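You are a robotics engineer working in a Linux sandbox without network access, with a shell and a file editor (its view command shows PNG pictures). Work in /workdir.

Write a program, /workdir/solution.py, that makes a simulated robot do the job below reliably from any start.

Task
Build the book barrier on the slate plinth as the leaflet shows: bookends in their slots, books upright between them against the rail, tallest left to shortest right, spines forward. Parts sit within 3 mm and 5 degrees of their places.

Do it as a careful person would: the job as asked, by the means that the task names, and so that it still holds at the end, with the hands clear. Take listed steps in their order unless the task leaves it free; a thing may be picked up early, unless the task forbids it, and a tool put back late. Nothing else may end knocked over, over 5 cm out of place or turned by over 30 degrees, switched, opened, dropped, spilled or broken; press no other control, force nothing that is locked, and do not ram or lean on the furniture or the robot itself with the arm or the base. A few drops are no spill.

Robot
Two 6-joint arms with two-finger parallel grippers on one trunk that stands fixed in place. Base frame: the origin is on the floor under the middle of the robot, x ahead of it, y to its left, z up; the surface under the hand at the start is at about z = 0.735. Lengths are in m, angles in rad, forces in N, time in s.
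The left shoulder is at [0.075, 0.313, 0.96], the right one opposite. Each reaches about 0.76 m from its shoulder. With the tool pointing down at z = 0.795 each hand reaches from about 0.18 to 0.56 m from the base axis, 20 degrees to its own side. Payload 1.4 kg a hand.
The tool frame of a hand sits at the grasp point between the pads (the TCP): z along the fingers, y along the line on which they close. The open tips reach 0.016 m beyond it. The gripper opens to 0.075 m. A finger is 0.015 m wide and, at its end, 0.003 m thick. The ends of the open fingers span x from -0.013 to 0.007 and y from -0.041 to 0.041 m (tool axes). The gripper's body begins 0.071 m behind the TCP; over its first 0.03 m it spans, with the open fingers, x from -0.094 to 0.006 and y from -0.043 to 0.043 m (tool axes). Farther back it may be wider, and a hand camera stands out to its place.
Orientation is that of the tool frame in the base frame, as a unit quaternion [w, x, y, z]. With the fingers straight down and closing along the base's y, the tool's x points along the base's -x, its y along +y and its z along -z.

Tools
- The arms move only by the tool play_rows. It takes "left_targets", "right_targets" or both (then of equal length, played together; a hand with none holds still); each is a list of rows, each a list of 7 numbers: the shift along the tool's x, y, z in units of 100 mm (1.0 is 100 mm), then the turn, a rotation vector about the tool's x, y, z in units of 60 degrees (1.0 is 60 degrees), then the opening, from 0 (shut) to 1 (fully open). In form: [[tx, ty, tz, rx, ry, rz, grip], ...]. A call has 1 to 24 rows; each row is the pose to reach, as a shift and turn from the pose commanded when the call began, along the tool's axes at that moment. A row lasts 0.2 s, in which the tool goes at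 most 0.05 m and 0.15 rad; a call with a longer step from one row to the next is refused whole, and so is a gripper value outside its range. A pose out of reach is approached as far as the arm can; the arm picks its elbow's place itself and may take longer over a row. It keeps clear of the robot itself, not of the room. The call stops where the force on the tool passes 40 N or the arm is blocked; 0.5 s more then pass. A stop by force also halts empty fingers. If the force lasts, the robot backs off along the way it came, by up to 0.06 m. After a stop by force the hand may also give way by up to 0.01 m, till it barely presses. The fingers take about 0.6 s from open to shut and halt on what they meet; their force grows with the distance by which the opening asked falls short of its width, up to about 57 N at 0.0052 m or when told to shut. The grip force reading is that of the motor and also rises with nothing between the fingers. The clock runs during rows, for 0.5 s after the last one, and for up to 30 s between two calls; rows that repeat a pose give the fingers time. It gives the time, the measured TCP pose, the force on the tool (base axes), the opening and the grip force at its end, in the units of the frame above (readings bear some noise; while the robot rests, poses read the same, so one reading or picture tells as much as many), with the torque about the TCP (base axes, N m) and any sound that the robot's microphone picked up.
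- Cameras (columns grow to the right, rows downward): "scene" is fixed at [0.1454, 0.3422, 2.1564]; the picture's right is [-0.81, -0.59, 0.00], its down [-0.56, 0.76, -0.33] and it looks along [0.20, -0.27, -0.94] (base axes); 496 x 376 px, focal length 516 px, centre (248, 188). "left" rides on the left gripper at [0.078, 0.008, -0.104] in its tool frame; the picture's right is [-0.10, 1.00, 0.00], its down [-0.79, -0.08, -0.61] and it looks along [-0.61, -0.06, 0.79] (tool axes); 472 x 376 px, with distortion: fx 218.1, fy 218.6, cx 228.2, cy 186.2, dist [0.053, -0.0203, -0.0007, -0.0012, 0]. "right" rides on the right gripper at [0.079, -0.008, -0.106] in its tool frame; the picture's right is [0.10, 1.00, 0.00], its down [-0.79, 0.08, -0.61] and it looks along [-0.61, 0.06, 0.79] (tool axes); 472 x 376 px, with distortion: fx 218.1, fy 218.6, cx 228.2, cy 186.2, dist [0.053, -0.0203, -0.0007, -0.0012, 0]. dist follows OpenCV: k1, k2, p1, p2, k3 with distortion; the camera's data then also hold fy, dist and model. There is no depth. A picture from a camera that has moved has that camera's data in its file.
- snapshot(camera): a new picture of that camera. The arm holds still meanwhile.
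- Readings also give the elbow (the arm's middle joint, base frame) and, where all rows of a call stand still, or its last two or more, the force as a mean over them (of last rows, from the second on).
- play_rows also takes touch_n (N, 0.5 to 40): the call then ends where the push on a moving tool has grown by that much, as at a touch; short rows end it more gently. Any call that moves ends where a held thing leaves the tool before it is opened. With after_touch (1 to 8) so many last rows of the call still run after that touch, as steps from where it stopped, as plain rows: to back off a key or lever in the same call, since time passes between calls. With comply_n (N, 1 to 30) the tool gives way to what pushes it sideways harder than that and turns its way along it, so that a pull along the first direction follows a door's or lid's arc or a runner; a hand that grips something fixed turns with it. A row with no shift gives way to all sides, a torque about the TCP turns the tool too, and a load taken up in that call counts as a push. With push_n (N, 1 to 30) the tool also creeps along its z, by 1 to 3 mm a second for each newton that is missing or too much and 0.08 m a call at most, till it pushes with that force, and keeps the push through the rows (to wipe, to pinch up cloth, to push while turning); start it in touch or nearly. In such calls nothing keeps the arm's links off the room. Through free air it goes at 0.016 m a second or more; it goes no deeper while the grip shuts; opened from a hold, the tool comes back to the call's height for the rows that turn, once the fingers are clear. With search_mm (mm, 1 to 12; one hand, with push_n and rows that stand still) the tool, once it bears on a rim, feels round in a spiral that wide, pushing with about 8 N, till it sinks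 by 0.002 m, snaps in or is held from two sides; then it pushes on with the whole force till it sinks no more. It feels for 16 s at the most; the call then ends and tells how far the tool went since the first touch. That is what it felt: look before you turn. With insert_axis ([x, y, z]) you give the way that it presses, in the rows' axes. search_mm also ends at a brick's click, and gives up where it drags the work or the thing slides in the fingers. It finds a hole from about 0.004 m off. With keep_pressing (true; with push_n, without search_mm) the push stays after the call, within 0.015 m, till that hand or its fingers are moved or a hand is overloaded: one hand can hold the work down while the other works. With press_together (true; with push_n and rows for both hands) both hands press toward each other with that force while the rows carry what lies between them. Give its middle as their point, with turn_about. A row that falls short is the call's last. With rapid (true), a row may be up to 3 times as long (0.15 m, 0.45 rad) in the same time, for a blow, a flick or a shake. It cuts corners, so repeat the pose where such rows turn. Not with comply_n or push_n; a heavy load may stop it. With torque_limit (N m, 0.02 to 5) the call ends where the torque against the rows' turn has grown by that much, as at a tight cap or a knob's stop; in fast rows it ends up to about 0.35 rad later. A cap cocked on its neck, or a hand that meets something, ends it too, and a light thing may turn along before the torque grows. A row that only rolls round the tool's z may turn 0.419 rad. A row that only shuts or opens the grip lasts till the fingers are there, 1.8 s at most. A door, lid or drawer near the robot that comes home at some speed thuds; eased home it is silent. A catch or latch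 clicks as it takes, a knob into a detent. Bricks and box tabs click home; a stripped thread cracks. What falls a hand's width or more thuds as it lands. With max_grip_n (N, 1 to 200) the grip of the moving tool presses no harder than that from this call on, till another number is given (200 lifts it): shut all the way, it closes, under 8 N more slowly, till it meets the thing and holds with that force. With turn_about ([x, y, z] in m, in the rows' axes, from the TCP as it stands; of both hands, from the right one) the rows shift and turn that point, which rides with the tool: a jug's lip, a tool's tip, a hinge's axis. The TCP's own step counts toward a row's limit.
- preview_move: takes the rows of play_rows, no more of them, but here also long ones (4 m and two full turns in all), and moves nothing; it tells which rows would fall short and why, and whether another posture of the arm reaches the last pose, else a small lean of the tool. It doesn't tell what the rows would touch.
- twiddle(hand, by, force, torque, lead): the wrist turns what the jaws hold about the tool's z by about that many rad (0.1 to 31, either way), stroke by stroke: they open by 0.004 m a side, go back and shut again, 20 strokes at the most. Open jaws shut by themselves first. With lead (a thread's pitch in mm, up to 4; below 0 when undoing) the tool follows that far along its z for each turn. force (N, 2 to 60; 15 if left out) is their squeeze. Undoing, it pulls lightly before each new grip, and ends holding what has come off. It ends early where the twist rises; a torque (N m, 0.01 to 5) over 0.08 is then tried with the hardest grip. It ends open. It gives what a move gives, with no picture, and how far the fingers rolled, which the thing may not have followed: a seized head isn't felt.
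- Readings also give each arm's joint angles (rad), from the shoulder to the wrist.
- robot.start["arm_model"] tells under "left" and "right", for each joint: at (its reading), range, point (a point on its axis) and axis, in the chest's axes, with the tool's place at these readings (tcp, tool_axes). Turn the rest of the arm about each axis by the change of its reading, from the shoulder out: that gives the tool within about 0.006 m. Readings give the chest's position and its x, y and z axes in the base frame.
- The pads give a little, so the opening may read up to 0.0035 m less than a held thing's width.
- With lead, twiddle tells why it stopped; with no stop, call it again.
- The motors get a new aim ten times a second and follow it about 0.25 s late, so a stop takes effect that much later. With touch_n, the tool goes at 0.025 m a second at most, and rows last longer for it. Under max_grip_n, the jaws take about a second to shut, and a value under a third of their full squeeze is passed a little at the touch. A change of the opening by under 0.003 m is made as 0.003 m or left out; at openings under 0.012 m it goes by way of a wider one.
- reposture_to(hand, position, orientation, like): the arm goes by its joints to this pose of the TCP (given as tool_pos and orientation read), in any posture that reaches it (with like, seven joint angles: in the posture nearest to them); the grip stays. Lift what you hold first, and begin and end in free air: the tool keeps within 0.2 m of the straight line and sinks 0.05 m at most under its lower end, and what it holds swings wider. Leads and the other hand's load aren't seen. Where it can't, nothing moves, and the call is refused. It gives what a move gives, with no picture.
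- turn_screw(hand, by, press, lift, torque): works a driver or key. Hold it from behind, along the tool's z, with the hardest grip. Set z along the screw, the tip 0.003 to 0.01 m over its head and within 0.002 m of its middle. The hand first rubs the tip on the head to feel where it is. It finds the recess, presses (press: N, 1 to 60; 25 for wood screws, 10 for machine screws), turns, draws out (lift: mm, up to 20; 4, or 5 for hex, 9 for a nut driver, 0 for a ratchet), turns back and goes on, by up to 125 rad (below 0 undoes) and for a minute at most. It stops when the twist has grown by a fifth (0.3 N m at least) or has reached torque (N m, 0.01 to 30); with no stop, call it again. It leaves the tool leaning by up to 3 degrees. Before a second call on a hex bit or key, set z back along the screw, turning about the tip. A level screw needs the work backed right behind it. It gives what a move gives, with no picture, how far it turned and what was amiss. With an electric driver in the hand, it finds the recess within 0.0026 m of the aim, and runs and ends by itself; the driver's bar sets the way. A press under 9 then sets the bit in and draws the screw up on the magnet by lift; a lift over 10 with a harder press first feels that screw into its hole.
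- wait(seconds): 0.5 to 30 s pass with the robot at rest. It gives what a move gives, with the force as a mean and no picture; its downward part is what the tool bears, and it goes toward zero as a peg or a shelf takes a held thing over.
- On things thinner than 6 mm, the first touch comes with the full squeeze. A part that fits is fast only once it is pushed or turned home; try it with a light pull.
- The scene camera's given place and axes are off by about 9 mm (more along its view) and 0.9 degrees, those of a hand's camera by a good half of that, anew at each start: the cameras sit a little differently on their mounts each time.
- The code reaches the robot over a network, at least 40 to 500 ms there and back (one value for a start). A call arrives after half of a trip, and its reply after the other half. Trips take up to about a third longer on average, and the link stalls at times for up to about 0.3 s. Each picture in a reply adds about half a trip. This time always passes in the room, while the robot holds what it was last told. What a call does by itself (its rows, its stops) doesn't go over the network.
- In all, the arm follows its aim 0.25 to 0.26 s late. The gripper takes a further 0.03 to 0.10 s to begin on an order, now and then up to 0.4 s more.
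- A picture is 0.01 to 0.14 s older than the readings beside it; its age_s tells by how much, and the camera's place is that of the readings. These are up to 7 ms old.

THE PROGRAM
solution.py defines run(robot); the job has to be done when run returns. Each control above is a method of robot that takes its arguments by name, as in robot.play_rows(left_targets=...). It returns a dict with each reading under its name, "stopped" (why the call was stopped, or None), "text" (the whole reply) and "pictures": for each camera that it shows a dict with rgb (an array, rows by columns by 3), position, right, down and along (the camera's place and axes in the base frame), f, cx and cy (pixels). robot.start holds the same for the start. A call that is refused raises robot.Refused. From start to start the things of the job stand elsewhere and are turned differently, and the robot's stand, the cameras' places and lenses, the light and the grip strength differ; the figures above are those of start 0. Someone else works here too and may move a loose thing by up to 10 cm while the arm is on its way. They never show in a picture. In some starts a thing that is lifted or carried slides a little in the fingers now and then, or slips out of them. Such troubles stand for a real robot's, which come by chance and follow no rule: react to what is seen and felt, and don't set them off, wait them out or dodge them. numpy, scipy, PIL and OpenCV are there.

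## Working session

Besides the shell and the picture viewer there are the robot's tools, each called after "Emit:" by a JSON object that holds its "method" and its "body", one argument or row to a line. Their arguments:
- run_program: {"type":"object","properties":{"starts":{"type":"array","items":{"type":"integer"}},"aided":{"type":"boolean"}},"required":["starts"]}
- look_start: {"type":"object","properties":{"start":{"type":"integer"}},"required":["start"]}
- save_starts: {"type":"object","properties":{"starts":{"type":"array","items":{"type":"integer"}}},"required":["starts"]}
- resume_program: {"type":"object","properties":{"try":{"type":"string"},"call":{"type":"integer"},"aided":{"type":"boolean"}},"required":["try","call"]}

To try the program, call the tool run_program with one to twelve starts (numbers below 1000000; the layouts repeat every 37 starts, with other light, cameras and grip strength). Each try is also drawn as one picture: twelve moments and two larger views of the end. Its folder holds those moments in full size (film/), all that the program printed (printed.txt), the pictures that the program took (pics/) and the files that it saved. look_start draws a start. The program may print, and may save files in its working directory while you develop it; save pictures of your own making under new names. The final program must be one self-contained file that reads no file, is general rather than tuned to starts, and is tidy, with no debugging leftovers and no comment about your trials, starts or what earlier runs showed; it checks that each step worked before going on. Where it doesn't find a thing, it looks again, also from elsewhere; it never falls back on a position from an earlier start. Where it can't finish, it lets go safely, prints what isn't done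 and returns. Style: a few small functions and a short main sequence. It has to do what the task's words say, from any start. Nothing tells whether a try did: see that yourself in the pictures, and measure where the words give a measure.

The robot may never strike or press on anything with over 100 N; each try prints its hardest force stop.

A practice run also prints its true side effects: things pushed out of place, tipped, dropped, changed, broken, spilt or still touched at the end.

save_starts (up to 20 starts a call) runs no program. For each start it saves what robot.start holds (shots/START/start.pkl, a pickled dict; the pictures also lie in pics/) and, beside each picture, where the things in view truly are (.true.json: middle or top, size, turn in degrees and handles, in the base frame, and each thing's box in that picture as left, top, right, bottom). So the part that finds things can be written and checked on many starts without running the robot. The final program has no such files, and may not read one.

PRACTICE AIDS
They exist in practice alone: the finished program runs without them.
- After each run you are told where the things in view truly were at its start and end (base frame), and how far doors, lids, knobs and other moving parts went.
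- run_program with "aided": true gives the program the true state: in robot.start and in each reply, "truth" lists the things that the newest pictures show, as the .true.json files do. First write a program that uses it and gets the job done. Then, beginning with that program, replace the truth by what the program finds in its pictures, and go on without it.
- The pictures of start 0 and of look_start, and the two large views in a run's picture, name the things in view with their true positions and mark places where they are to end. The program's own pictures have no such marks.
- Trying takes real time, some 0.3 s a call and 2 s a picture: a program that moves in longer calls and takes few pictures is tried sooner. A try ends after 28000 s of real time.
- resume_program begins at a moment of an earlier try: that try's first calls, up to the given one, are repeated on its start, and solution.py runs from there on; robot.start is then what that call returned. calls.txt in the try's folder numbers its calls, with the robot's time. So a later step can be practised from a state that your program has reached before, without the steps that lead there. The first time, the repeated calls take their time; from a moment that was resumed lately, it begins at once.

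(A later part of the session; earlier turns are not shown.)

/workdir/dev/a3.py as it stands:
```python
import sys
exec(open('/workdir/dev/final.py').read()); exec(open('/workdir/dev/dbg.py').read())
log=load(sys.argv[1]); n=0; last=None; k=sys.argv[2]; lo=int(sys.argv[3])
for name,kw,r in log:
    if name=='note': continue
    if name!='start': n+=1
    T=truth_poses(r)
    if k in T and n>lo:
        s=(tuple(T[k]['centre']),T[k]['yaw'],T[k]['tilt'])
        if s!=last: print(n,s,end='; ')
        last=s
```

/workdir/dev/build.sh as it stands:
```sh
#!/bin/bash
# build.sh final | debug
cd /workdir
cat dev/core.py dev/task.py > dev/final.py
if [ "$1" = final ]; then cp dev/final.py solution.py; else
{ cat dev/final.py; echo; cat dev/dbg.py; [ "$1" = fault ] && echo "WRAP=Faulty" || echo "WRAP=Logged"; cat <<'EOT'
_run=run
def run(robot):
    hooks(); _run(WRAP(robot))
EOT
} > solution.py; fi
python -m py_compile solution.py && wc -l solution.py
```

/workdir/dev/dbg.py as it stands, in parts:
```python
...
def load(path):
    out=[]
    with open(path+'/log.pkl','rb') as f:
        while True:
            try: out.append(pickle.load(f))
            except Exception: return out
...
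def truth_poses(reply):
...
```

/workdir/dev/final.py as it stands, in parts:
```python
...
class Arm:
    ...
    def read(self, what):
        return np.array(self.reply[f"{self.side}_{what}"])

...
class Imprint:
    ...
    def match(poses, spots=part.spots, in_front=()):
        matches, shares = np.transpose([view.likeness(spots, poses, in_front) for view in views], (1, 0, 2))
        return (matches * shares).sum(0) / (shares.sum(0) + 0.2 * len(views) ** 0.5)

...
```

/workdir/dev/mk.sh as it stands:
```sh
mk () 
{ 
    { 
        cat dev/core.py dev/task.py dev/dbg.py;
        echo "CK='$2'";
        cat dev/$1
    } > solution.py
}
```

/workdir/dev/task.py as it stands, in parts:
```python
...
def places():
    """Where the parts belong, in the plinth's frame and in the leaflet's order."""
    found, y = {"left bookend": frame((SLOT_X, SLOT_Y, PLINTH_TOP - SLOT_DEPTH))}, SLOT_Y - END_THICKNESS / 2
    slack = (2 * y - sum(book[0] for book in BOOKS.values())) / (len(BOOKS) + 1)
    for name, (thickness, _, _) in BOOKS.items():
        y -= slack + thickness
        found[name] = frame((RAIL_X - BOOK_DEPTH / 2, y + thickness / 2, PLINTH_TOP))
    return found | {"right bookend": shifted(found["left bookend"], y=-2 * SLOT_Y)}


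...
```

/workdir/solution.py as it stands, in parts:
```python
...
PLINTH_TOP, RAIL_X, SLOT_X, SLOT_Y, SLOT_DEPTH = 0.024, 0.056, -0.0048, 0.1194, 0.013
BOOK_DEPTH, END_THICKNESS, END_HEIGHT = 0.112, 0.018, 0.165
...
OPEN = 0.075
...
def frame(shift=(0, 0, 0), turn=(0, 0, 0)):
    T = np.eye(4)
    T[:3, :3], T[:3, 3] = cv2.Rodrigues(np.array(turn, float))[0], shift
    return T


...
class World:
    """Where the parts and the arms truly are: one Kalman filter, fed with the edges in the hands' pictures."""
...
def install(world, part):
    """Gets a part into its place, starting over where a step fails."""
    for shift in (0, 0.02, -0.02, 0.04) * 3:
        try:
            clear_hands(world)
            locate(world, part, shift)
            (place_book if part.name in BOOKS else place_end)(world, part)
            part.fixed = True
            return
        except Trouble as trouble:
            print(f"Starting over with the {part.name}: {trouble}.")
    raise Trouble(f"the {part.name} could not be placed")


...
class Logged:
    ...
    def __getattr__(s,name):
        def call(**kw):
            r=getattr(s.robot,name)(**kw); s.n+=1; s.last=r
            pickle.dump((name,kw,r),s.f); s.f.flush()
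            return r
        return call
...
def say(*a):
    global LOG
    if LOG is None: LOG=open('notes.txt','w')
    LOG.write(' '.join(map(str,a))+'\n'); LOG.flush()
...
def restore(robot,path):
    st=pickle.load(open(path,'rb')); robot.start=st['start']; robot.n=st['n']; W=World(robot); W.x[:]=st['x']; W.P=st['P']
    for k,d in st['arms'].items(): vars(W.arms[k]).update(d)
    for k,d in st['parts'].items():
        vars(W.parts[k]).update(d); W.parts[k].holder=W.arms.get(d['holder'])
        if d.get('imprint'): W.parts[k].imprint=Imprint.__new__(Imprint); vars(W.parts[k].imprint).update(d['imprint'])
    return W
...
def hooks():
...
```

```bash
cd /workdir; grep -n "checkpoint\|== done" runs/041_start133/notes.txt | tail -8 | cut -c1-100; python dev/a3.py runs/041_start133 orange 540 | tr ';' '\n' | tail -12; python dev/a3.py runs/041_start133 brown 480 | tr ';' '\n' | tail -8;  awk '/>> insert right/{f=1} f' runs/041_start133/notes.txt | grep -v "look\|imprint" | cut -c1-140 | tail -48
```

```text
854:== done pink [0.  0.2 0.  0.  0.  0. ] cpu 143 wall 1496
855:checkpoint pink at call 441
1083:== done brown [0.  1.5 0.  0.  0.  0. ] cpu 178 wall 1828
1084:checkpoint brown at call 557
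1152:== done orange [0.  0.9 0.  0.  0.  0. ] cpu 188 wall 1924
1153:checkpoint orange at call 591
1230:== done right bookend [ 0.  -0.2 -0.6 -0.2  0.  -0.2] cpu 200 wall 2057
1231:checkpoint right at call 632
 571 ((0.462, -0.139, 0.834), -90.0, 0)
 573 ((0.459, -0.139, 0.857), -90.0, 0)
 575 ((0.445, -0.055, 0.863), -89.0, 0)
 577 ((0.443, -0.038, 0.842), -89.0, 1)
 578 ((0.444, -0.032, 0.834), -89.0, 1)
 579 ((0.444, -0.032, 0.833), -90.0, 0)
 581 ((0.444, -0.031, 0.833), -90.0, 0)
 585 ((0.45, -0.031, 0.833), -90.0, 0)
 589 ((0.479, -0.031, 0.834), -90.0, 1)
 590 ((0.478, -0.031, 0.833), -90.0, 0)
 629 ((0.478, -0.03, 0.833), -90.0, 0)
  540 ((0.441, -0.007, 0.837), -90.0, 0)
 542 ((0.444, -0.01, 0.847), -90.0, 0)
 543 ((0.445, -0.006, 0.841), -89.0, 0)
 544 ((0.443, -0.004, 0.837), -89.0, 0)
 550 ((0.45, -0.004, 0.837), -90.0, 0)
 555 ((0.479, -0.004, 0.838), -90.0, 1)
 556 ((0.478, -0.004, 0.837), -90.0, 0)
       right bookend: est [  -6.2 -272.5  107.6] rot [ 0.2  4.2 -0. ]  true [  -4. -271.  107.] yaw 0.0 tilt 4  diff [-2.2 -1.5  0.6]
#611 r at [ 485.9 -207.1  948.9] err [2.  0.6 0. ] [ 0.2 -0.4  0.1] F [ 1.5  0.1 -4.8] g 0.0178
      right bookend: est [  -5.  -272.1  133.2] rot [ 0.2  3.6 -0. ]  true [  -3. -271.  132.] yaw 0.0 tilt 4  diff [-2.  -1.1  1.2]
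>> bring right bookend
#613 r at [ 486.5 -144.7  953.6] err [ 1.9 -0.2  3.9] [ 0.6 -0.7  0.1] F [-0.8 -0.2 -5.5] g 0.0178
      right bookend: est [  -2.4 -207.8  137. ] rot [0.8 2.9 0.1]  true [  -1. -207.  137.] yaw 0.0 tilt 3  diff [-1.4 -0.8 -0. ]
#615 r at [485.1 -80.1 952.3] err [1.6 1.  3.5] [ 0.9 -0.8  0.3] F [-1.5 -0.4 -5. ] g 0.0178
      off right bookend [ -3.4 -21.7  41.5   0.7   3.2   0.2]
      right bookend: est [  -3.5 -142.1  134.9] rot [0.7 3.2 0.2]  true [  -3. -143.  135.] yaw 0.0 tilt 4  diff [-0.5  0.9 -0.1]
#617 r at [486.1 -88.9 941.6] err [ 2.2  2.2 -1.9] [-0.3 -0.2  0.2] F [ 1.4  0.6 -5.4] g 0.0178
      off right bookend [ -5.1 -12.3  32.2   7.5   3.2   0.2]
      right bookend: est [  -5.3 -142.4  124.8] rot [7.5 3.2 0.2]  true [  -5. -143.  126.] yaw 0.0 tilt 9  diff [-0.3  0.6 -1.2]
#619 r at [485.5 -82.6 935.6] err [ 1.3 -0.5  4. ] [ 0.3 -0.6  0. ] F [-0.5 -0.8 -5.4] g 0.0178
#620 r at [485.8 -72.8 933.7] err [ 1.7 -0.7  4.1] [ 0.3 -0.5 -0. ] F [-2.4 -0.9 -5.2] g 0.0178
#621 r at [481.4 -74.4 921.2] err [-2.7 -2.3 -3.4] [-0.3  0.8  0.1] F [-0.1  0.1 -5.1] g 0.0178
#622 r at [481.8 -76.6 919.6] err [-2.3 -2.3 -2.2] [ 0.1  0.7 -0.2] F [-0.6  1.  -4.9] g 0.0178
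      off right bookend [-12.   -0.8  13.3   7.2   4.7  -0.1]
      right bookend: est [ -10.1 -130.5  105.9] rot [ 7.2  4.7 -0.1]  true [  -9. -131.  106.] yaw 0.0 tilt 9  diff [-1.1  0.5 -0.1]
#624 r at [493.8 -65.8 920.8] err [ 1.6 -2.4 -0.3] [ 0.8 -0.  -0.4] F [-2.4 -0.6 -5.3] g 0.0178
#625 r at [488.5 -58.7 914.4] err [ 1.9 -0.7 -3.9] [ 0.6  0.4 -0.1] F [-3.8 -1.4 -5.4] g 0.0178
#626 r at [482.1 -54.3 912.7] err [ 1.   1.  -3.7] [0.5 0.8 0.1] F [ 2.1  0.2 -3.7] g 0.0178
      off right bookend [ 1.7 -0.4  0.6  0.4  0.9 -0.1]
      right bookend: est [  -1.9 -120.4   94.1] rot [ 0.4  0.9 -0.1]  true [  -3. -121.   95.] yaw 0.0 tilt 2  diff [ 1.1  0.6 -0.9]
#628 r at [484.7 -57.7 912.3] err [ 0.9 -0.8  0.5] [ 0.1 -0.1  0. ] F [-0.9 -0.4 -5.7] g 0.0178
#629 r at [498.6 -49.  932.5]  F [ 1.   0.5 -0.6] g 0.0338
#630 r at [470.3 -48.4 971.2] err [ 1.6  0.6 -1.3] [-0.  -0.3  0.3] F [1.2 0.7 1. ] g 0.0338
#631 r at [ 417.6 -104.1  965.4] err [1.6 1.3 0.4] [ 0.1 -0.1 -0.1] F [ 0.5  0.9 -1. ] g 0.075
      off right bookend [ 0.  -0.2 -0.6 -0.2  0.  -0.2]
      right bookend: est [  -4.7 -119.3   92.9] rot [-0.2  0.  -0.2]  true [  -5. -119.   93.] yaw 0.0 tilt 0  diff [ 0.3 -0.3 -0.1]
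== done right bookend [ 0.  -0.2 -0.6 -0.2  0.  -0.2] cpu 200 wall 2057
checkpoint right at call 632
>> review
#633 r at [ 300.  -380.9 1027.6] err [ 0.  -0.9 -2.4] [0.1 0.3 0.2] F [ 1.2 -0.5  0.1] g 0.075
#634 l at [377.5 123.  994.9] err [-1.  -0.5  0.9] [-0.1 -0.3 -0.1] F [-0.6  1.1 -0.7] g 0.0746
#636 l at [ 300.1  379.7 1030.5] err [ 0.1 -0.3  0.5] [-0.  -0.1 -0.1] F [ 1.5 -0.4 -0.2] g 0.0746
#637 r at [379.7   2.4 993.9] err [ 0.3 -1.1 -0.1] [ 0.  -0.2  0.2] F [-0.6 -1.7 -0.1] g 0.075
== review left bookend [1.1 0.1 1.  0.1 0.6 0.1] True 42 0.88
== review black [ 0.6 -1.4  0.   0.   0.   0. ] True 127 0.81
== review white [ 0.1 -0.4  0.   0.   0.  -0.2] True 109 0.64
== review green [-0.5  0.8  0.   0.   0.   0.1] True 101 0.6
== review yellow [-0.3  1.1  0.   0.   0.  -0.4] True 97 0.61
== review blue [-0.7 -0.2  0.   0.   0.   0.1] True 100 0.71
== review pink [-0.5  0.9  0.   0.   0.  -0.1] True 92 0.57
== review brown [-0.9  2.6  0.   0.   0.  -0.3] True 95 0.52
== review orange [-0.6  1.7  0.   0.   0.  -0.2] True 103 0.7
== review right bookend [ 1.3 -1.2 -0.1 -0.  -0.1 -0.1] True 62 0.79
#639 r at [ 299.3 -379.2 1029. ] err [-0.7  0.8 -1. ] [0.2 0.1 0.3] F [ 1.5 -1.4 -0.2] g 0.075
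PRINT The barrier stands; all parts are in place.
```

```bash
cd /workdir; cat > dev/a24.py <<'EOF'
for f in ('core','dbg','task'): exec(open(f'/workdir/dev/{f}.py').read())
import sys,collections
S=collections.defaultdict(lambda:np.zeros(3)); N=0; J=[]
for pat in sys.argv[1:]:
  for d in sorted(glob.glob(f'/workdir/runs/{pat}_start*')):
    L=open(d+'/notes.txt').read().splitlines()
    e=[i for i,l in enumerate(L) if l.startswith('== done right')]
    if not e: continue
    rel=[(i,int(l[1:].split()[0])) for i,l in enumerate(L[:e[0]]) if re.match(r'#\d+ r at.* g 0.03[34]',l) and 'err' not in l][-1]
    pos=lambda l:np.array(l.split('[')[1].split(']')[0].split(),float)
    J.append(pos(L[rel[0]])-pos(L[rel[0]-1])); rel=rel[1]
    n=0; last={}; N+=1
    for name,kw,r in load(d)[1:]:
        if name=='note': continue
        n+=1; T=truth_poses(r)
        for k,b in enumerate(('orange','brown')):
            if b in T:
                y=T[b]['centre'][1]
                if b in last and -25<n-rel<5: S[n-rel][k]+=(y-last[b])*1000
                last[b]=y
        if 'orange' in T and -25<n-rel<5: S[n-rel][2]+=T['orange']['tilt']
print(N,'runs; jump',np.mean(J,0),np.std(J,0))
for k in sorted(S):
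    if np.abs(S[k]).max()>0.5: print(k,S[k].round())
EOF
python dev/a24.py 036 037 039 041
```

```text
46 runs; jump [10.3152  5.2674 13.787 ] [2.6944 2.3077 5.0391]
-9 [5. 0. 0.]
-5 [ 0. -1.  0.]
-3 [6. 5. 4.]
-2 [0. 0. 4.]
-1 [0. 0. 2.]
0 [ 2. 14.  6.]
1 [-5. -5.  0.]
```

```bash
cd /workdir; cp dev/task.py dev/task_041.py; python - <<'EOF'
s=open('dev/task.py').read()
def rep(a,b):
    global s
    assert s.count(a)==1,a
    s=s.replace(a,b)
rep('''        y -= slack + thickness
        found[name] = frame((RAIL_X - BOOK_DEPTH / 2, y + thickness / 2, PLINTH_TOP))
''','''        y -= slack + thickness
        lane = y + thickness / 2 - slack / 3  # a little to the right, from where the next part may nudge it
        found[name] = frame((RAIL_X - BOOK_DEPTH / 2, lane, PLINTH_TOP))
''')
open('dev/task.py','w').write(s)
EOF
dev/build.sh final; python - <<'EOF'
import ast,re,collections
src=open('/workdir/solution.py').read()
ns={}; exec(src,ns); print({k:round(v[1,3]*1000,1) for k,v in ns['PLACES'].items()})
print('long',[(i+1,len(l)) for i,l in enumerate(src.splitlines()) if len(l)>120])
words=collections.Counter(re.findall(r'[A-Za-z_]\w*',src))
t=ast.parse(src)
names=set()
for n in ast.walk(t):
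    if isinstance(n,(ast.FunctionDef,ast.ClassDef)): names.add(n.name)
    if isinstance(n,ast.Name) and isinstance(n.ctx,ast.Store): names.add(n.id)
    if isinstance(n,ast.Attribute) and isinstance(n.ctx,ast.Store): names.add(n.attr)
    if isinstance(n,ast.arg): names.add(n.arg)
print('once',[n for n in names if words[n]<2])
for f in ast.walk(t):
    if isinstance(f,ast.FunctionDef):
        st={n.id for n in ast.walk(f) if isinstance(n,ast.Name) and isinstance(n.ctx,ast.Store)}|{a.arg for a in f.args.args}
        ld={n.id for n in ast.walk(f) if isinstance(n,ast.Name) and isinstance(n.ctx,ast.Load)}
        if st-ld-{'_'}: print(f.name,st-ld)
print(sorted([(f.end_lineno-f.lineno+1,f.name) for f in ast.walk(t) if isinstance(f,ast.FunctionDef)])[-10:])
EOF
grep -n "#" solution.py | grep -v "# -----" | sed 's/.*#/#/' | cut -c1-120
```

```text
1156 solution.py
{'left bookend': np.float64(119.4), 'black': np.float64(93.8), 'white': np.float64(64.6), 'green': np.float64(36.4), 'yellow': np.float64(9.2), 'blue': np.float64(-17.5), 'pink': np.float64(-44.2), 'brown': np.float64(-70.4), 'orange': np.float64(-97.1), 'right bookend': np.float64(-119.4)}
long []
once []
[(18, '__init__'), (18, 'edges'), (21, 'look'), (22, 'set_down'), (25, 'find'), (27, 'align'), (28, 'route'), (29, 'insert'), (30, 'settle'), (34, 'search')]
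# The kit. Sizes are in m, colours are shares of the table's white.
# a bookend's sloping front
# thickness, height, colour
# The outline of the open left gripper as its camera sees it: both ends of each line, in mm, tool axes.
# of the joints, in N m per rad
# how much of a joint's error changes with the posture
# the publisher's, on the spine
# its pose, and the filter's correction to it
# edge points in the last picture, and how well it agreed
# sides lie in shade and are often hidden
# joint offsets, joint play, the shoulder's shift and turn, the camera's
# the commanded pose; forces and the tool's points where they act
# the left hand's position, pitch and yaw
# stretched too far to rise
# it may have sunk into its slot
# its neighbour hides and shades it
# a little to the right, from where the next part may nudge it
# the row grows to the right
# out of the slot and away from the books, so that it can stay low
# at this pitch the tips lie so far ahead of the TCP
# mm that a book has to stick out of the row
# with the books gone, its foot shows from farther back and tells how far off it is
# tipped back, it would land on its heel and stay standing
# with the books gone, it can leave its holder lengthwise
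```

```bash
cd /workdir; cat > dev/x5.py <<'EOF'
class Faulty2(Logged):
    """practice only: the bookend slides once while it is being put into its slot"""
    def __init__(s,robot):
        super().__init__(robot); s.rng=np.random.default_rng(); s.count=None; s.done=False
    def play_rows(s,**kw):
        (key,rows),=kw.items()
        if s.count is not None and not s.done and rows[-1][6]==0:
            s.count-=1
            if s.count<=0:
                k=int(s.rng.integers(2,4)); s.done=True
                rows[:0]=[[0,0,0,0,0,0,0.0192/OPEN]]*k+[[0]*7]; del rows[24:]; say('FAULT open',k)
        return Logged.__getattr__(s,'play_rows')(**kw)
def run(robot):
    hooks(); robot=Faulty2(robot); W=restore(robot,CK) if CK else World(robot)
    t0=tilted
    def tilt(sign,*a,**k):
        if a[:3]==(-8,5,6) and robot.count is None: robot.count=int(robot.rng.integers(2,8)); say('plan',robot.count)
        return t0(sign,*a,**k)
    globals()['tilted']=tilt
    try: install(W,W.parts['right bookend' if CK else 'left bookend'])
    except Trouble as t: print('stopped',t)
EOF
source dev/mk.sh; mk x5.py ''; sed -i 's/for shift in (0, 0.02, -0.02, 0.04) \* 3:/for shift in (0, 0.02, -0.02, 0.04):/' solution.py; python -m py_compile solution.py
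```

```text
(no output)
```

Emit:
{"method": "run_program", "body": {
  "starts": [100,101,102,103,104,105,106,107,108,109,110,111],
  "aided": true
}}

```text
start 100: the program ran to its end; ended at 180 s after 89 calls; force stops 0; side effects: none; picture: runs/042_start100/film.png
truly, at the start (base frame, m): granite bookend middle [0.65, 0.284, 0.826], turned -90.0 degrees; granite bookend middle [0.65, -0.256, 0.826], turned -90.0 degrees; black pocket book middle [0.487, -0.249, 0.837], turned -90.0 degrees; white pocket book middle [0.487, 0.338, 0.833], turned -90.0 degrees; green pocket book middle [0.487, -0.371, 0.829], turned -90.0 degrees; yellow pocket book middle [0.487, 0.216, 0.825], turned -90.0 degrees; blue pocket book middle [0.475, 0.399, 0.821], turned -90.0 degrees; pink pocket book middle [0.475, -0.31, 0.817], turned -90.0 degrees; brown pocket book middle [0.475, 0.277, 0.813], turned -90.0 degrees; orange pocket book middle [0.475, -0.188, 0.809], turned -90.0 degrees; brown shipping box back bottom flap middle [0.411, -0.291, 0.612], turned to 0.0 degrees (shut 90.0, open 0.0)
truly, at the end (base frame, m): granite bookend middle [0.475, 0.133, 0.837], turned -90.0 degrees; granite bookend middle [0.65, -0.256, 0.826], turned -90.0 degrees; black pocket book middle [0.487, -0.249, 0.837], turned -90.0 degrees; white pocket book middle [0.487, 0.338, 0.833], turned -90.0 degrees; green pocket book middle [0.487, -0.371, 0.829], turned -90.0 degrees; yellow pocket book middle [0.487, 0.216, 0.825], turned -90.0 degrees; blue pocket book middle [0.475, 0.399, 0.821], turned -90.0 degrees; pink pocket book middle [0.475, -0.31, 0.817], turned -90.0 degrees; brown pocket book middle [0.475, 0.277, 0.813], turned -90.0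 degrees; orange pocket book middle [0.475, -0.188, 0.809], turned -90.0 degrees; slate plinth middle [0.48, 0.014, 0.77], turned -90.0 degrees; green project board middle [0.555, 0.014, 0.745], turned -90.0 degrees; brown shipping box left bottom flap middle [0.415, -0.086, 0.609], turned to 0.0 degrees (shut 90.0, open 0.0); brown shipping box front bottom flap middle [0.411, -0.121, 0.602], turned to 0.0 degrees (shut 90.0, open 0.0); brown shipping box back bottom flap middle [0.411, -0.291, 0.612], turned to 0.0 degrees (shut 90.0, open 0.0)
truly, parts that move: brown shipping box back bottom flap turns from 90 (shut) to 0 (open) degrees: 0 at the start, 0 to 0 on the way, 0 at the end; brown shipping box left bottom flap turns from 90 (shut) to 0 (open) degrees: 0 at the start, 0 to 0 on the way, 0 at the end; brown shipping box front bottom flap turns from 90 (shut) to 0 (open) degrees: 0 at the start, 0 to 0 on the way, 0 at the end
Starting over with the left bookend: the left bookend has slipped in the fingers.

start 101: the program ran to its end; ended at 173 s after 94 calls; force stops 0; side effects: none; picture: runs/042_start101/film.png
truly, at the start (base frame, m): granite bookend middle [0.65, 0.334, 0.826], turned -90.0 degrees; granite bookend middle [0.65, -0.206, 0.826], turned -90.0 degrees; black pocket book middle [0.487, -0.199, 0.837], turned -90.0 degrees; white pocket book middle [0.487, 0.388, 0.833], turned -90.0 degrees; green pocket book middle [0.487, -0.321, 0.829], turned -90.0 degrees; yellow pocket book middle [0.487, 0.266, 0.825], turned -90.0 degrees; blue pocket book middle [0.475, 0.449, 0.821], turned -90.0 degrees; pink pocket book middle [0.475, -0.26, 0.817], turned -90.0 degrees; brown pocket book middle [0.475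, 0.327, 0.813], turned -90.0 degrees; orange pocket book middle [0.475, -0.138, 0.809], turned -90.0 degrees; brown shipping box back bottom flap middle [0.411, -0.241, 0.612], turned to 0.0 degrees (shut 90.0, open 0.0)
truly, at the end (base frame, m): granite bookend middle [0.474, 0.184, 0.837], turned -90.0 degrees; granite bookend middle [0.65, -0.206, 0.826], turned -90.0 degrees; black pocket book middle [0.487, -0.199, 0.837], turned -90.0 degrees; white pocket book middle [0.487, 0.388, 0.833], turned -90.0 degrees; green pocket book middle [0.487, -0.321, 0.829], turned -90.0 degrees; yellow pocket book middle [0.487, 0.266, 0.825], turned -90.0 degrees; blue pocket book middle [0.475, 0.449, 0.821], turned -90.0 degrees; pink pocket book middle [0.475, -0.26, 0.817], turned -90.0 degrees; brown pocket book middle [0.475, 0.327, 0.813], turned -90.0 degrees; orange pocket book middle [0.475, -0.138, 0.809], turned -90.0 degrees; slate plinth middle [0.48, 0.064, 0.77], turned -90.0 degrees; green project board middle [0.555, 0.064, 0.745], turned -90.0 degrees
truly, parts that move: brown shipping box back bottom flap turns from 90 (shut) to 0 (open) degrees: 0 at the start, 0 to 0 on the way, 0 at the end; brown shipping box left bottom flap turns from 90 (shut) to 0 (open) degrees: 0 at the start, 0 to 0 on the way, 0 at the end; brown shipping box front bottom flap turns from 90 (shut) to 0 (open) degrees: 0 at the start, 0 to 0 on the way, 0 at the end
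Starting over with the left bookend: the left bookend has slipped in the fingers.

start 102: the program ran to its end; ended at 225 s after 121 calls; force stops 0; side effects: none; picture: runs/042_start102/film.png
truly, at the start (base frame, m): granite bookend middle [0.6, 0.334, 0.826], turned -90.0 degrees; granite bookend middle [0.6, -0.206, 0.826], turned -90.0 degrees; black pocket book middle [0.437, -0.199, 0.837], turned -90.0 degrees; white pocket book middle [0.437, 0.388, 0.833], turned -90.0 degrees; green pocket book middle [0.437, -0.321, 0.829], turned -90.0 degrees; yellow pocket book middle [0.437, 0.266, 0.825], turned -90.0 degrees; blue pocket book middle [0.425, 0.449, 0.821], turned -90.0 degrees; pink pocket book middle [0.425, -0.26, 0.817], turned -90.0 degrees; brown pocket book middle [0.425, 0.327, 0.813], turned -90.0 degrees; orange pocket book middle [0.425, -0.138, 0.809], turned -90.0 degrees; brown shipping box back bottom flap middle [0.361, -0.241, 0.612], turned to 0.0 degrees (shut 90.0, open 0.0)
truly, at the end (base frame, m): granite bookend middle [0.424, 0.107, 0.777], turned -18.0 degrees; granite bookend middle [0.6, -0.206, 0.826], turned -90.0 degrees; black pocket book middle [0.437, -0.199, 0.837], turned -90.0 degrees; white pocket book middle [0.437, 0.388, 0.833], turned -90.0 degrees; green pocket book middle [0.437, -0.321, 0.829], turned -90.0 degrees; yellow pocket book middle [0.437, 0.266, 0.825], turned -90.0 degrees; blue pocket book middle [0.425, 0.449, 0.821], turned -90.0 degrees; pink pocket book middle [0.425, -0.26, 0.817], turned -90.0 degrees; brown pocket book middle [0.425, 0.327, 0.813], turned -90.0 degrees; orange pocket book middle [0.425, -0.138, 0.809], turned -90.0 degrees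; slate plinth middle [0.43, 0.064, 0.77], turned -90.0 degrees; green project board middle [0.505, 0.064, 0.745], turned -90.0 degrees; brown shipping box left bottom flap middle [0.365, -0.036, 0.609], turned to 0.0 degrees (shut 90.0, open 0.0)
truly, parts that move: brown shipping box back bottom flap turns from 90 (shut) to 0 (open) degrees: 0 at the start, 0 to 0 on the way, 0 at the end; brown shipping box left bottom flap turns from 90 (shut) to 0 (open) degrees: 0 at the start, 0 to 0 on the way, 0 at the end; brown shipping box front bottom flap turns from 90 (shut) to 0 (open) degrees: 0 at the start, 0 to 0 on the way, 0 at the end
Starting over with the left bookend: the left bookend has slipped in the fingers.
Starting over with the left bookend: the left bookend has slipped in the fingers.
Starting over with the left bookend: cannot find the left bookend.
Starting over with the left bookend: cannot find the left bookend.
stopped the left bookend could not be placed

start 103: the program ran to its end; ended at 179 s after 109 calls; force stops 0; side effects: none; picture: runs/042_start103/film.png
truly, at the start (base frame, m): granite bookend middle [0.6, 0.284, 0.826], turned -90.0 degrees; granite bookend middle [0.6, -0.256, 0.826], turned -90.0 degrees; black pocket book middle [0.437, -0.249, 0.837], turned -90.0 degrees; white pocket book middle [0.437, 0.338, 0.833], turned -90.0 degrees; green pocket book middle [0.437, -0.371, 0.829], turned -90.0 degrees; yellow pocket book middle [0.437, 0.216, 0.825], turned -90.0 degrees; blue pocket book middle [0.425, 0.399, 0.821], turned -90.0 degrees; pink pocket book middle [0.425, -0.31, 0.817], turned -90.0 degrees; brown pocket book middle [0.425, 0.277, 0.813], turned -90.0 degrees; orange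 pocket book middle [0.425, -0.188, 0.809], turned -90.0 degrees; brown shipping box back bottom flap middle [0.361, -0.291, 0.612], turned to 0.0 degrees (shut 90.0, open 0.0)
truly, at the end (base frame, m): granite bookend middle [0.424, 0.133, 0.837], turned -90.0 degrees; granite bookend middle [0.6, -0.256, 0.826], turned -90.0 degrees; black pocket book middle [0.437, -0.249, 0.837], turned -90.0 degrees; white pocket book middle [0.437, 0.338, 0.833], turned -90.0 degrees; green pocket book middle [0.437, -0.371, 0.829], turned -90.0 degrees; yellow pocket book middle [0.437, 0.216, 0.825], turned -90.0 degrees; blue pocket book middle [0.425, 0.399, 0.821], turned -90.0 degrees; pink pocket book middle [0.425, -0.31, 0.817], turned -90.0 degrees; brown pocket book middle [0.425, 0.277, 0.813], turned -90.0 degrees; orange pocket book middle [0.425, -0.188, 0.809], turned -90.0 degrees; slate plinth middle [0.43, 0.014, 0.77], turned -90.0 degrees; green project board middle [0.505, 0.014, 0.745], turned -90.0 degrees; brown shipping box left bottom flap middle [0.365, -0.086, 0.609], turned to 0.0 degrees (shut 90.0, open 0.0); brown shipping box front bottom flap middle [0.361, -0.121, 0.602], turned to 0.0 degrees (shut 90.0, open 0.0); brown shipping box back bottom flap middle [0.361, -0.291, 0.612], turned to 0.0 degrees (shut 90.0, open 0.0)
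truly, parts that move: brown shipping box back bottom flap turns from 90 (shut) to 0 (open) degrees: 0 at the start, 0 to 0 on the way, 0 at the end; brown shipping box left bottom flap turns from 90 (shut) to 0 (open) degrees: 0 at the start, 0 to 0 on the way, 0 at the end; brown shipping box front bottom flap turns from 90 (shut) to 0 (open) degrees: 0 at the start, 0 to 0 on the way, 0 at the end
Starting over with the left bookend: the left bookend has slipped in the fingers.

start 104: the program ran to its end; ended at 371 s after 219 calls; force stops 0; side effects: none; picture: runs/042_start104/film.png
truly, at the start (base frame, m): granite bookend middle [0.6, 0.334, 0.826], turned -90.0 degrees; granite bookend middle [0.6, -0.206, 0.826], turned -90.0 degrees; black pocket book middle [0.437, -0.199, 0.837], turned -90.0 degrees; white pocket book middle [0.437, 0.388, 0.833], turned -90.0 degrees; green pocket book middle [0.437, -0.321, 0.829], turned -90.0 degrees; yellow pocket book middle [0.437, 0.266, 0.825], turned -90.0 degrees; blue pocket book middle [0.425, 0.449, 0.821], turned -90.0 degrees; pink pocket book middle [0.425, -0.26, 0.817], turned -90.0 degrees; brown pocket book middle [0.425, 0.327, 0.813], turned -90.0 degrees; orange pocket book middle [0.425, -0.138, 0.809], turned -90.0 degrees; brown shipping box back bottom flap middle [0.361, -0.241, 0.612], turned to 0.0 degrees (shut 90.0, open 0.0)
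truly, at the end (base frame, m): granite bookend middle [0.426, 0.184, 0.837], turned -90.0 degrees; granite bookend middle [0.6, -0.206, 0.826], turned -90.0 degrees; black pocket book middle [0.437, -0.199, 0.837], turned -90.0 degrees; white pocket book middle [0.437, 0.388, 0.833], turned -90.0 degrees; green pocket book middle [0.437, -0.321, 0.829], turned -90.0 degrees; yellow pocket book middle [0.437, 0.266, 0.825], turned -90.0 degrees; blue pocket book middle [0.425, 0.449, 0.821], turned -90.0 degrees; pink pocket book middle [0.425, -0.26, 0.817], turned -90.0 degrees; brown pocket book middle [0.425, 0.327, 0.813], turned -90.0 degrees; orange pocket book middle [0.425, -0.138, 0.809], turned -90.0 degrees; slate plinth middle [0.431, 0.064, 0.77], turned -90.0 degrees; green project board middle [0.505, 0.064, 0.745], turned -90.0 degrees; brown shipping box left bottom flap middle [0.365, -0.036, 0.609], turned to 0.0 degrees (shut 90.0, open 0.0); brown shipping box front bottom flap middle [0.361, -0.071, 0.602], turned to 0.0 degrees (shut 90.0, open 0.0); brown shipping box back bottom flap middle [0.361, -0.241, 0.612], turned to 0.0 degrees (shut 90.0, open 0.0); book barrier leaflet middle [0.809, 0.083, 0.868], turned -87.0 degrees
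truly, parts that move: brown shipping box back bottom flap turns from 90 (shut) to 0 (open) degrees: 0 at the start, 0 to 0 on the way, 0 at the end; brown shipping box left bottom flap turns from 90 (shut) to 0 (open) degrees: 0 at the start, 0 to 0 on the way, 0 at the end; brown shipping box front bottom flap turns from 90 (shut) to 0 (open) degrees: 0 at the start, 0 to 0 on the way, 0 at the end
Starting over with the left bookend: the left bookend has slipped in the fingers.
Starting over with the left bookend: the left bookend does not go into its slot.

start 105: the program ran to its end; ended at 365 s after 209 calls; force stops 0; side effects: none; picture: runs/042_start105/film.png
truly, at the start (base frame, m): granite bookend middle [0.6, 0.334, 0.826], turned -90.0 degrees; granite bookend middle [0.6, -0.206, 0.826], turned -90.0 degrees; black pocket book middle [0.437, -0.199, 0.837], turned -90.0 degrees; white pocket book middle [0.437, 0.388, 0.833], turned -90.0 degrees; green pocket book middle [0.437, -0.321, 0.829], turned -90.0 degrees; yellow pocket book middle [0.437, 0.266, 0.825], turned -90.0 degrees; blue pocket book middle [0.425, 0.449, 0.821], turned -90.0 degrees; pink pocket book middle [0.425, -0.26, 0.817], turned -90.0 degrees; brown pocket book middle [0.425, 0.327, 0.813], turned -90.0 degrees; orange pocket book middle [0.425, -0.138, 0.809], turned -90.0 degrees; slate plinth middle [0.43, 0.064, 0.77], turned -90.0 degrees; green project board middle [0.505, 0.064, 0.745], turned -90.0 degrees; old mobile phone middle [0.376, 0.209, 0.619], turned 0.0 degrees; small brown board middle [0.458, 0.299, 0.604], turned 0.0 degrees
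truly, at the end (base frame, m): granite bookend middle [0.425, 0.183, 0.837], turned -90.0 degrees; granite bookend middle [0.6, -0.206, 0.826], turned -90.0 degrees; black pocket book middle [0.437, -0.199, 0.837], turned -90.0 degrees; white pocket book middle [0.437, 0.388, 0.833], turned -90.0 degrees; green pocket book middle [0.437, -0.321, 0.829], turned -90.0 degrees; yellow pocket book middle [0.437, 0.266, 0.825], turned -90.0 degrees; blue pocket book middle [0.425, 0.449, 0.821], turned -90.0 degrees; pink pocket book middle [0.425, -0.26, 0.817], turned -90.0 degrees; brown pocket book middle [0.425, 0.327, 0.813], turned -90.0 degrees; orange pocket book middle [0.425, -0.138, 0.809], turned -90.0 degrees; slate plinth middle [0.43, 0.064, 0.77], turned -90.0 degrees; green project board middle [0.505, 0.064, 0.745], turned -90.0 degrees; old mobile phone middle [0.376, 0.209, 0.619], turned 0.0 degrees; small brown board middle [0.458, 0.299, 0.604], turned 0.0 degrees; book barrier leaflet middle [0.797, 0.044, 0.868], turned -85.0 degrees
Starting over with the left bookend: the left bookend has slipped in the fingers.
Starting over with the left bookend: the left bookend does not go into its slot.

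start 106: the program ran to its end; ended at 167 s after 90 calls; force stops 0; side effects: none; picture: runs/042_start106/film.png
truly, at the start (base frame, m): granite bookend middle [0.65, 0.334, 0.826], turned -90.0 degrees; granite bookend middle [0.65, -0.206, 0.826], turned -90.0 degrees; black pocket book middle [0.487, -0.199, 0.837], turned -90.0 degrees; white pocket book middle [0.487, 0.388, 0.833], turned -90.0 degrees; green pocket book middle [0.487, -0.321, 0.829], turned -90.0 degrees; yellow pocket book middle [0.487, 0.266, 0.825], turned -90.0 degrees; blue pocket book middle [0.475, 0.449, 0.821], turned -90.0 degrees; pink pocket book middle [0.475, -0.26, 0.817], turned -90.0 degrees; brown pocket book middle [0.475, 0.327, 0.813], turned -90.0 degrees; orange pocket book middle [0.475, -0.138, 0.809], turned -90.0 degrees; brown shipping box back bottom flap middle [0.411, -0.241, 0.612], turned to 0.0 degrees (shut 90.0, open 0.0)
truly, at the end (base frame, m): granite bookend middle [0.475, 0.183, 0.837], turned -90.0 degrees; granite bookend middle [0.65, -0.206, 0.826], turned -90.0 degrees; black pocket book middle [0.487, -0.199, 0.837], turned -90.0 degrees; white pocket book middle [0.487, 0.388, 0.833], turned -90.0 degrees; green pocket book middle [0.487, -0.321, 0.829], turned -90.0 degrees; yellow pocket book middle [0.487, 0.266, 0.825], turned -90.0 degrees; blue pocket book middle [0.475, 0.449, 0.821], turned -90.0 degrees; pink pocket book middle [0.475, -0.26, 0.817], turned -90.0 degrees; brown pocket book middle [0.475, 0.327, 0.813], turned -90.0 degrees; orange pocket book middle [0.475, -0.138, 0.809], turned -90.0 degrees; slate plinth middle [0.48, 0.064, 0.77], turned -90.0 degrees; green project board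 middle [0.555, 0.064, 0.745], turned -90.0 degrees
truly, parts that move: brown shipping box back bottom flap turns from 90 (shut) to 0 (open) degrees: 0 at the start, 0 to 0 on the way, 0 at the end; brown shipping box left bottom flap turns from 90 (shut) to 0 (open) degrees: 0 at the start, 0 to 0 on the way, 0 at the end; brown shipping box front bottom flap turns from 90 (shut) to 0 (open) degrees: 0 at the start, 0 to 0 on the way, 0 at the end
Starting over with the left bookend: the left bookend has slipped in the fingers.

start 107: the program ran to its end; ended at 197 s after 109 calls; force stops 0; side effects: none; picture: runs/042_start107/film.png
truly, at the start (base frame, m): granite bookend middle [0.6, 0.334, 0.826], turned -90.0 degrees; granite bookend middle [0.6, -0.206, 0.826], turned -90.0 degrees; black pocket book middle [0.437, -0.199, 0.837], turned -90.0 degrees; white pocket book middle [0.437, 0.388, 0.833], turned -90.0 degrees; green pocket book middle [0.437, -0.321, 0.829], turned -90.0 degrees; yellow pocket book middle [0.437, 0.266, 0.825], turned -90.0 degrees; blue pocket book middle [0.425, 0.449, 0.821], turned -90.0 degrees; pink pocket book middle [0.425, -0.26, 0.817], turned -90.0 degrees; brown pocket book middle [0.425, 0.327, 0.813], turned -90.0 degrees; orange pocket book middle [0.425, -0.138, 0.809], turned -90.0 degrees; brown shipping box back bottom flap middle [0.361, -0.241, 0.612], turned to 0.0 degrees (shut 90.0, open 0.0)
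truly, at the end (base frame, m): granite bookend middle [0.436, 0.254, 0.789], turned -102.0 degrees; granite bookend middle [0.6, -0.206, 0.826], turned -90.0 degrees; black pocket book middle [0.437, -0.199, 0.837], turned -90.0 degrees; white pocket book middle [0.436, 0.493, 0.789], turned -90.0 degrees; green pocket book middle [0.437, -0.321, 0.829], turned -90.0 degrees; yellow pocket book middle [0.437, 0.356, 0.789], turned -90.0 degrees; blue pocket book middle [0.424, 0.56, 0.753], turned 90.0 degrees; pink pocket book middle [0.425, -0.26, 0.817], turned -90.0 degrees; brown pocket book middle [0.425, 0.406, 0.783], turned -90.0 degrees; orange pocket book middle [0.425, -0.138, 0.809], turned -90.0 degrees; slate plinth middle [0.43, 0.064, 0.77], turned -90.0 degrees; green project board middle [0.505, 0.064, 0.745], turned -90.0 degrees; book barrier leaflet middle [0.834, 0.183, 0.868], turned -91.0 degrees
truly, parts that move: brown shipping box back bottom flap turns from 90 (shut) to 0 (open) degrees: 0 at the start, 0 to 0 on the way, 0 at the end; brown shipping box left bottom flap turns from 90 (shut) to 0 (open) degrees: 0 at the start, 0 to 0 on the way, 0 at the end; brown shipping box front bottom flap turns from 90 (shut) to 0 (open) degrees: 0 at the start, 0 to 0 on the way, 0 at the end
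Starting over with the left bookend: the left bookend has slipped in the fingers.
Starting over with the left bookend: stopped in row 3 (left hand): the held thing left the tool; the commanded pose is now the measured one.
Starting over with the left bookend: cannot find the left bookend.
Starting over with the left bookend: cannot find the brown, left bookend.
stopped the left bookend could not be placed

start 108: the program ran to its end; ended at 181 s after 93 calls; force stops 0; side effects: none; picture: runs/042_start108/film.png
truly, at the start (base frame, m): granite bookend middle [0.6, 0.334, 0.826], turned -90.0 degrees; granite bookend middle [0.6, -0.206, 0.826], turned -90.0 degrees; black pocket book middle [0.437, -0.199, 0.837], turned -90.0 degrees; white pocket book middle [0.437, 0.388, 0.833], turned -90.0 degrees; green pocket book middle [0.437, -0.321, 0.829], turned -90.0 degrees; yellow pocket book middle [0.437, 0.266, 0.825], turned -90.0 degrees; blue pocket book middle [0.425, 0.449, 0.821], turned -90.0 degrees; pink pocket book middle [0.425, -0.26, 0.817], turned -90.0 degrees; brown pocket book middle [0.425, 0.327, 0.813], turned -90.0 degrees; orange pocket book middle [0.425, -0.138, 0.809], turned -90.0 degrees
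truly, at the end (base frame, m): granite bookend middle [0.425, 0.183, 0.837], turned -90.0 degrees; granite bookend middle [0.6, -0.206, 0.826], turned -90.0 degrees; black pocket book middle [0.437, -0.199, 0.837], turned -90.0 degrees; white pocket book middle [0.437, 0.388, 0.833], turned -90.0 degrees; green pocket book middle [0.437, -0.321, 0.829], turned -90.0 degrees; yellow pocket book middle [0.437, 0.266, 0.825], turned -90.0 degrees; blue pocket book middle [0.425, 0.449, 0.821], turned -90.0 degrees; pink pocket book middle [0.425, -0.26, 0.817], turned -90.0 degrees; brown pocket book middle [0.425, 0.327, 0.813], turned -90.0 degrees; orange pocket book middle [0.425, -0.138, 0.809], turned -90.0 degrees; slate plinth middle [0.43, 0.064, 0.77], turned -90.0 degrees; green project board middle [0.505, 0.064, 0.745], turned -90.0 degrees; book barrier leaflet middle [0.8, 0.164, 0.868], turned -94.0 degrees
truly, parts that move: brown shipping box left bottom flap turns from 90 (shut) to 0 (open) degrees: 0 at the start, 0 to 0 on the way, 0 at the end; brown shipping box front bottom flap turns from 90 (shut) to 0 (open) degrees: 0 at the start, 0 to 0 on the way, 0 at the end
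Starting over with the left bookend: the left bookend has slipped in the fingers.

start 109: the program ran to its end; ended at 151 s after 92 calls; force stops 0; side effects: none; picture: runs/042_start109/film.png
truly, at the start (base frame, m): granite bookend middle [0.6, 0.334, 0.826], turned -90.0 degrees; granite bookend middle [0.6, -0.206, 0.826], turned -90.0 degrees; black pocket book middle [0.437, -0.199, 0.837], turned -90.0 degrees; white pocket book middle [0.437, 0.388, 0.833], turned -90.0 degrees; green pocket book middle [0.437, -0.321, 0.829], turned -90.0 degrees; yellow pocket book middle [0.437, 0.266, 0.825], turned -90.0 degrees; blue pocket book middle [0.425, 0.449, 0.821], turned -90.0 degrees; pink pocket book middle [0.425, -0.26, 0.817], turned -90.0 degrees; brown pocket book middle [0.425, 0.327, 0.813], turned -90.0 degrees; orange pocket book middle [0.425, -0.138, 0.809], turned -90.0 degrees; brown shipping box back bottom flap middle [0.361, -0.241, 0.612], turned to 0.0 degrees (shut 90.0, open 0.0)
truly, at the end (base frame, m): granite bookend middle [0.428, 0.1, 0.777], turned 170.0 degrees; granite bookend middle [0.6, -0.206, 0.826], turned -90.0 degrees; black pocket book middle [0.437, -0.199, 0.837], turned -90.0 degrees; white pocket book middle [0.437, 0.388, 0.833], turned -90.0 degrees; green pocket book middle [0.437, -0.321, 0.829], turned -90.0 degrees; yellow pocket book middle [0.437, 0.266, 0.825], turned -90.0 degrees; blue pocket book middle [0.425, 0.449, 0.821], turned -90.0 degrees; pink pocket book middle [0.425, -0.26, 0.817], turned -90.0 degrees; brown pocket book middle [0.425, 0.327, 0.813], turned -90.0 degrees; orange pocket book middle [0.425, -0.138, 0.809], turned -90.0 degrees; slate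 plinth middle [0.43, 0.064, 0.77], turned -90.0 degrees
truly, parts that move: brown shipping box back bottom flap turns from 90 (shut) to 0 (open) degrees: 0 at the start, 0 to 0 on the way, 0 at the end; brown shipping box left bottom flap turns from 90 (shut) to 0 (open) degrees: 0 at the start, 0 to 0 on the way, 0 at the end; brown shipping box front bottom flap turns from 90 (shut) to 0 (open) degrees: 0 at the start, 0 to 0 on the way, 0 at the end
Starting over with the left bookend: the left bookend has slipped in the fingers.
Starting over with the left bookend: cannot find the left bookend.
Starting over with the left bookend: cannot find the left bookend.
Starting over with the left bookend: cannot find the left bookend.
stopped the left bookend could not be placed

start 110: the program ran to its end; ended at 336 s after 159 calls; force stops 0; side effects: none; picture: runs/042_start110/film.png
truly, at the start (base frame, m): granite bookend middle [0.6, 0.334, 0.826], turned -90.0 degrees; granite bookend middle [0.6, -0.206, 0.826], turned -90.0 degrees; black pocket book middle [0.437, -0.199, 0.837], turned -90.0 degrees; white pocket book middle [0.437, 0.388, 0.833], turned -90.0 degrees; green pocket book middle [0.437, -0.321, 0.829], turned -90.0 degrees; yellow pocket book middle [0.437, 0.266, 0.825], turned -90.0 degrees; blue pocket book middle [0.425, 0.449, 0.821], turned -90.0 degrees; pink pocket book middle [0.425, -0.26, 0.817], turned -90.0 degrees; brown pocket book middle [0.425, 0.327, 0.813], turned -90.0 degrees; orange pocket book middle [0.425, -0.138, 0.809], turned -90.0 degrees
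truly, at the end (base frame, m): granite bookend middle [0.425, 0.183, 0.837], turned -90.0 degrees; granite bookend middle [0.6, -0.206, 0.826], turned -90.0 degrees; black pocket book middle [0.437, -0.199, 0.837], turned -90.0 degrees; white pocket book middle [0.437, 0.388, 0.833], turned -90.0 degrees; green pocket book middle [0.437, -0.321, 0.829], turned -90.0 degrees; yellow pocket book middle [0.437, 0.266, 0.825], turned -90.0 degrees; blue pocket book middle [0.425, 0.449, 0.821], turned -90.0 degrees; pink pocket book middle [0.425, -0.26, 0.817], turned -90.0 degrees; brown pocket book middle [0.425, 0.327, 0.813], turned -90.0 degrees; orange pocket book middle [0.425, -0.138, 0.809], turned -90.0 degrees; slate plinth middle [0.43, 0.064, 0.77], turned -90.0 degrees; green project board middle [0.505, 0.064, 0.745], turned -90.0 degrees
truly, parts that move: brown shipping box left bottom flap turns from 90 (shut) to 0 (open) degrees: 0 at the start, 0 to 0 on the way, 0 at the end; brown shipping box front bottom flap turns from 90 (shut) to 0 (open) degrees: 0 at the start, 0 to 0 on the way, 0 at the end
Starting over with the left bookend: the left bookend has slipped in the fingers.
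Starting over with the left bookend: the left bookend has slipped in the fingers.

start 111: the program ran to its end; ended at 195 s after 112 calls; force stops 0; side effects: bb wedge0 is still touched; picture: runs/042_start111/film.png
truly, at the start (base frame, m): granite bookend middle [0.6, 0.284, 0.826], turned -90.0 degrees; granite bookend middle [0.6, -0.256, 0.826], turned -90.0 degrees; black pocket book middle [0.437, -0.249, 0.837], turned -90.0 degrees; white pocket book middle [0.437, 0.338, 0.833], turned -90.0 degrees; green pocket book middle [0.437, -0.371, 0.829], turned -90.0 degrees; yellow pocket book middle [0.437, 0.216, 0.825], turned -90.0 degrees; blue pocket book middle [0.425, 0.399, 0.821], turned -90.0 degrees; pink pocket book middle [0.425, -0.31, 0.817], turned -90.0 degrees; brown pocket book middle [0.425, 0.277, 0.813], turned -90.0 degrees; orange pocket book middle [0.425, -0.188, 0.809], turned -90.0 degrees
truly, at the end (base frame, m): granite bookend middle [0.436, 0.139, 0.852], turned -89.0 degrees; granite bookend middle [0.6, -0.256, 0.826], turned -90.0 degrees; black pocket book middle [0.437, -0.249, 0.837], turned -90.0 degrees; white pocket book middle [0.437, 0.338, 0.833], turned -90.0 degrees; green pocket book middle [0.437, -0.371, 0.829], turned -90.0 degrees; yellow pocket book middle [0.437, 0.216, 0.825], turned -90.0 degrees; blue pocket book middle [0.425, 0.399, 0.821], turned -90.0 degrees; pink pocket book middle [0.425, -0.31, 0.817], turned -90.0 degrees; brown pocket book middle [0.425, 0.277, 0.813], turned -90.0 degrees; orange pocket book middle [0.425, -0.188, 0.809], turned -90.0 degrees; slate plinth middle [0.43, 0.014, 0.77], turned -90.0 degrees; green project board middle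 [0.505, 0.014, 0.745], turned -90.0 degrees; book barrier leaflet middle [0.822, 0.026, 0.868], turned -95.0 degrees
Starting over with the left bookend: the left bookend has slipped in the fingers.
Starting over with the left bookend: the hand did not close on the left bookend.
Starting over with the left bookend: the hand did not close on the left bookend.
Starting over with the left bookend: the left bookend has slipped in the fingers.
stopped the left bookend could not be placed
```

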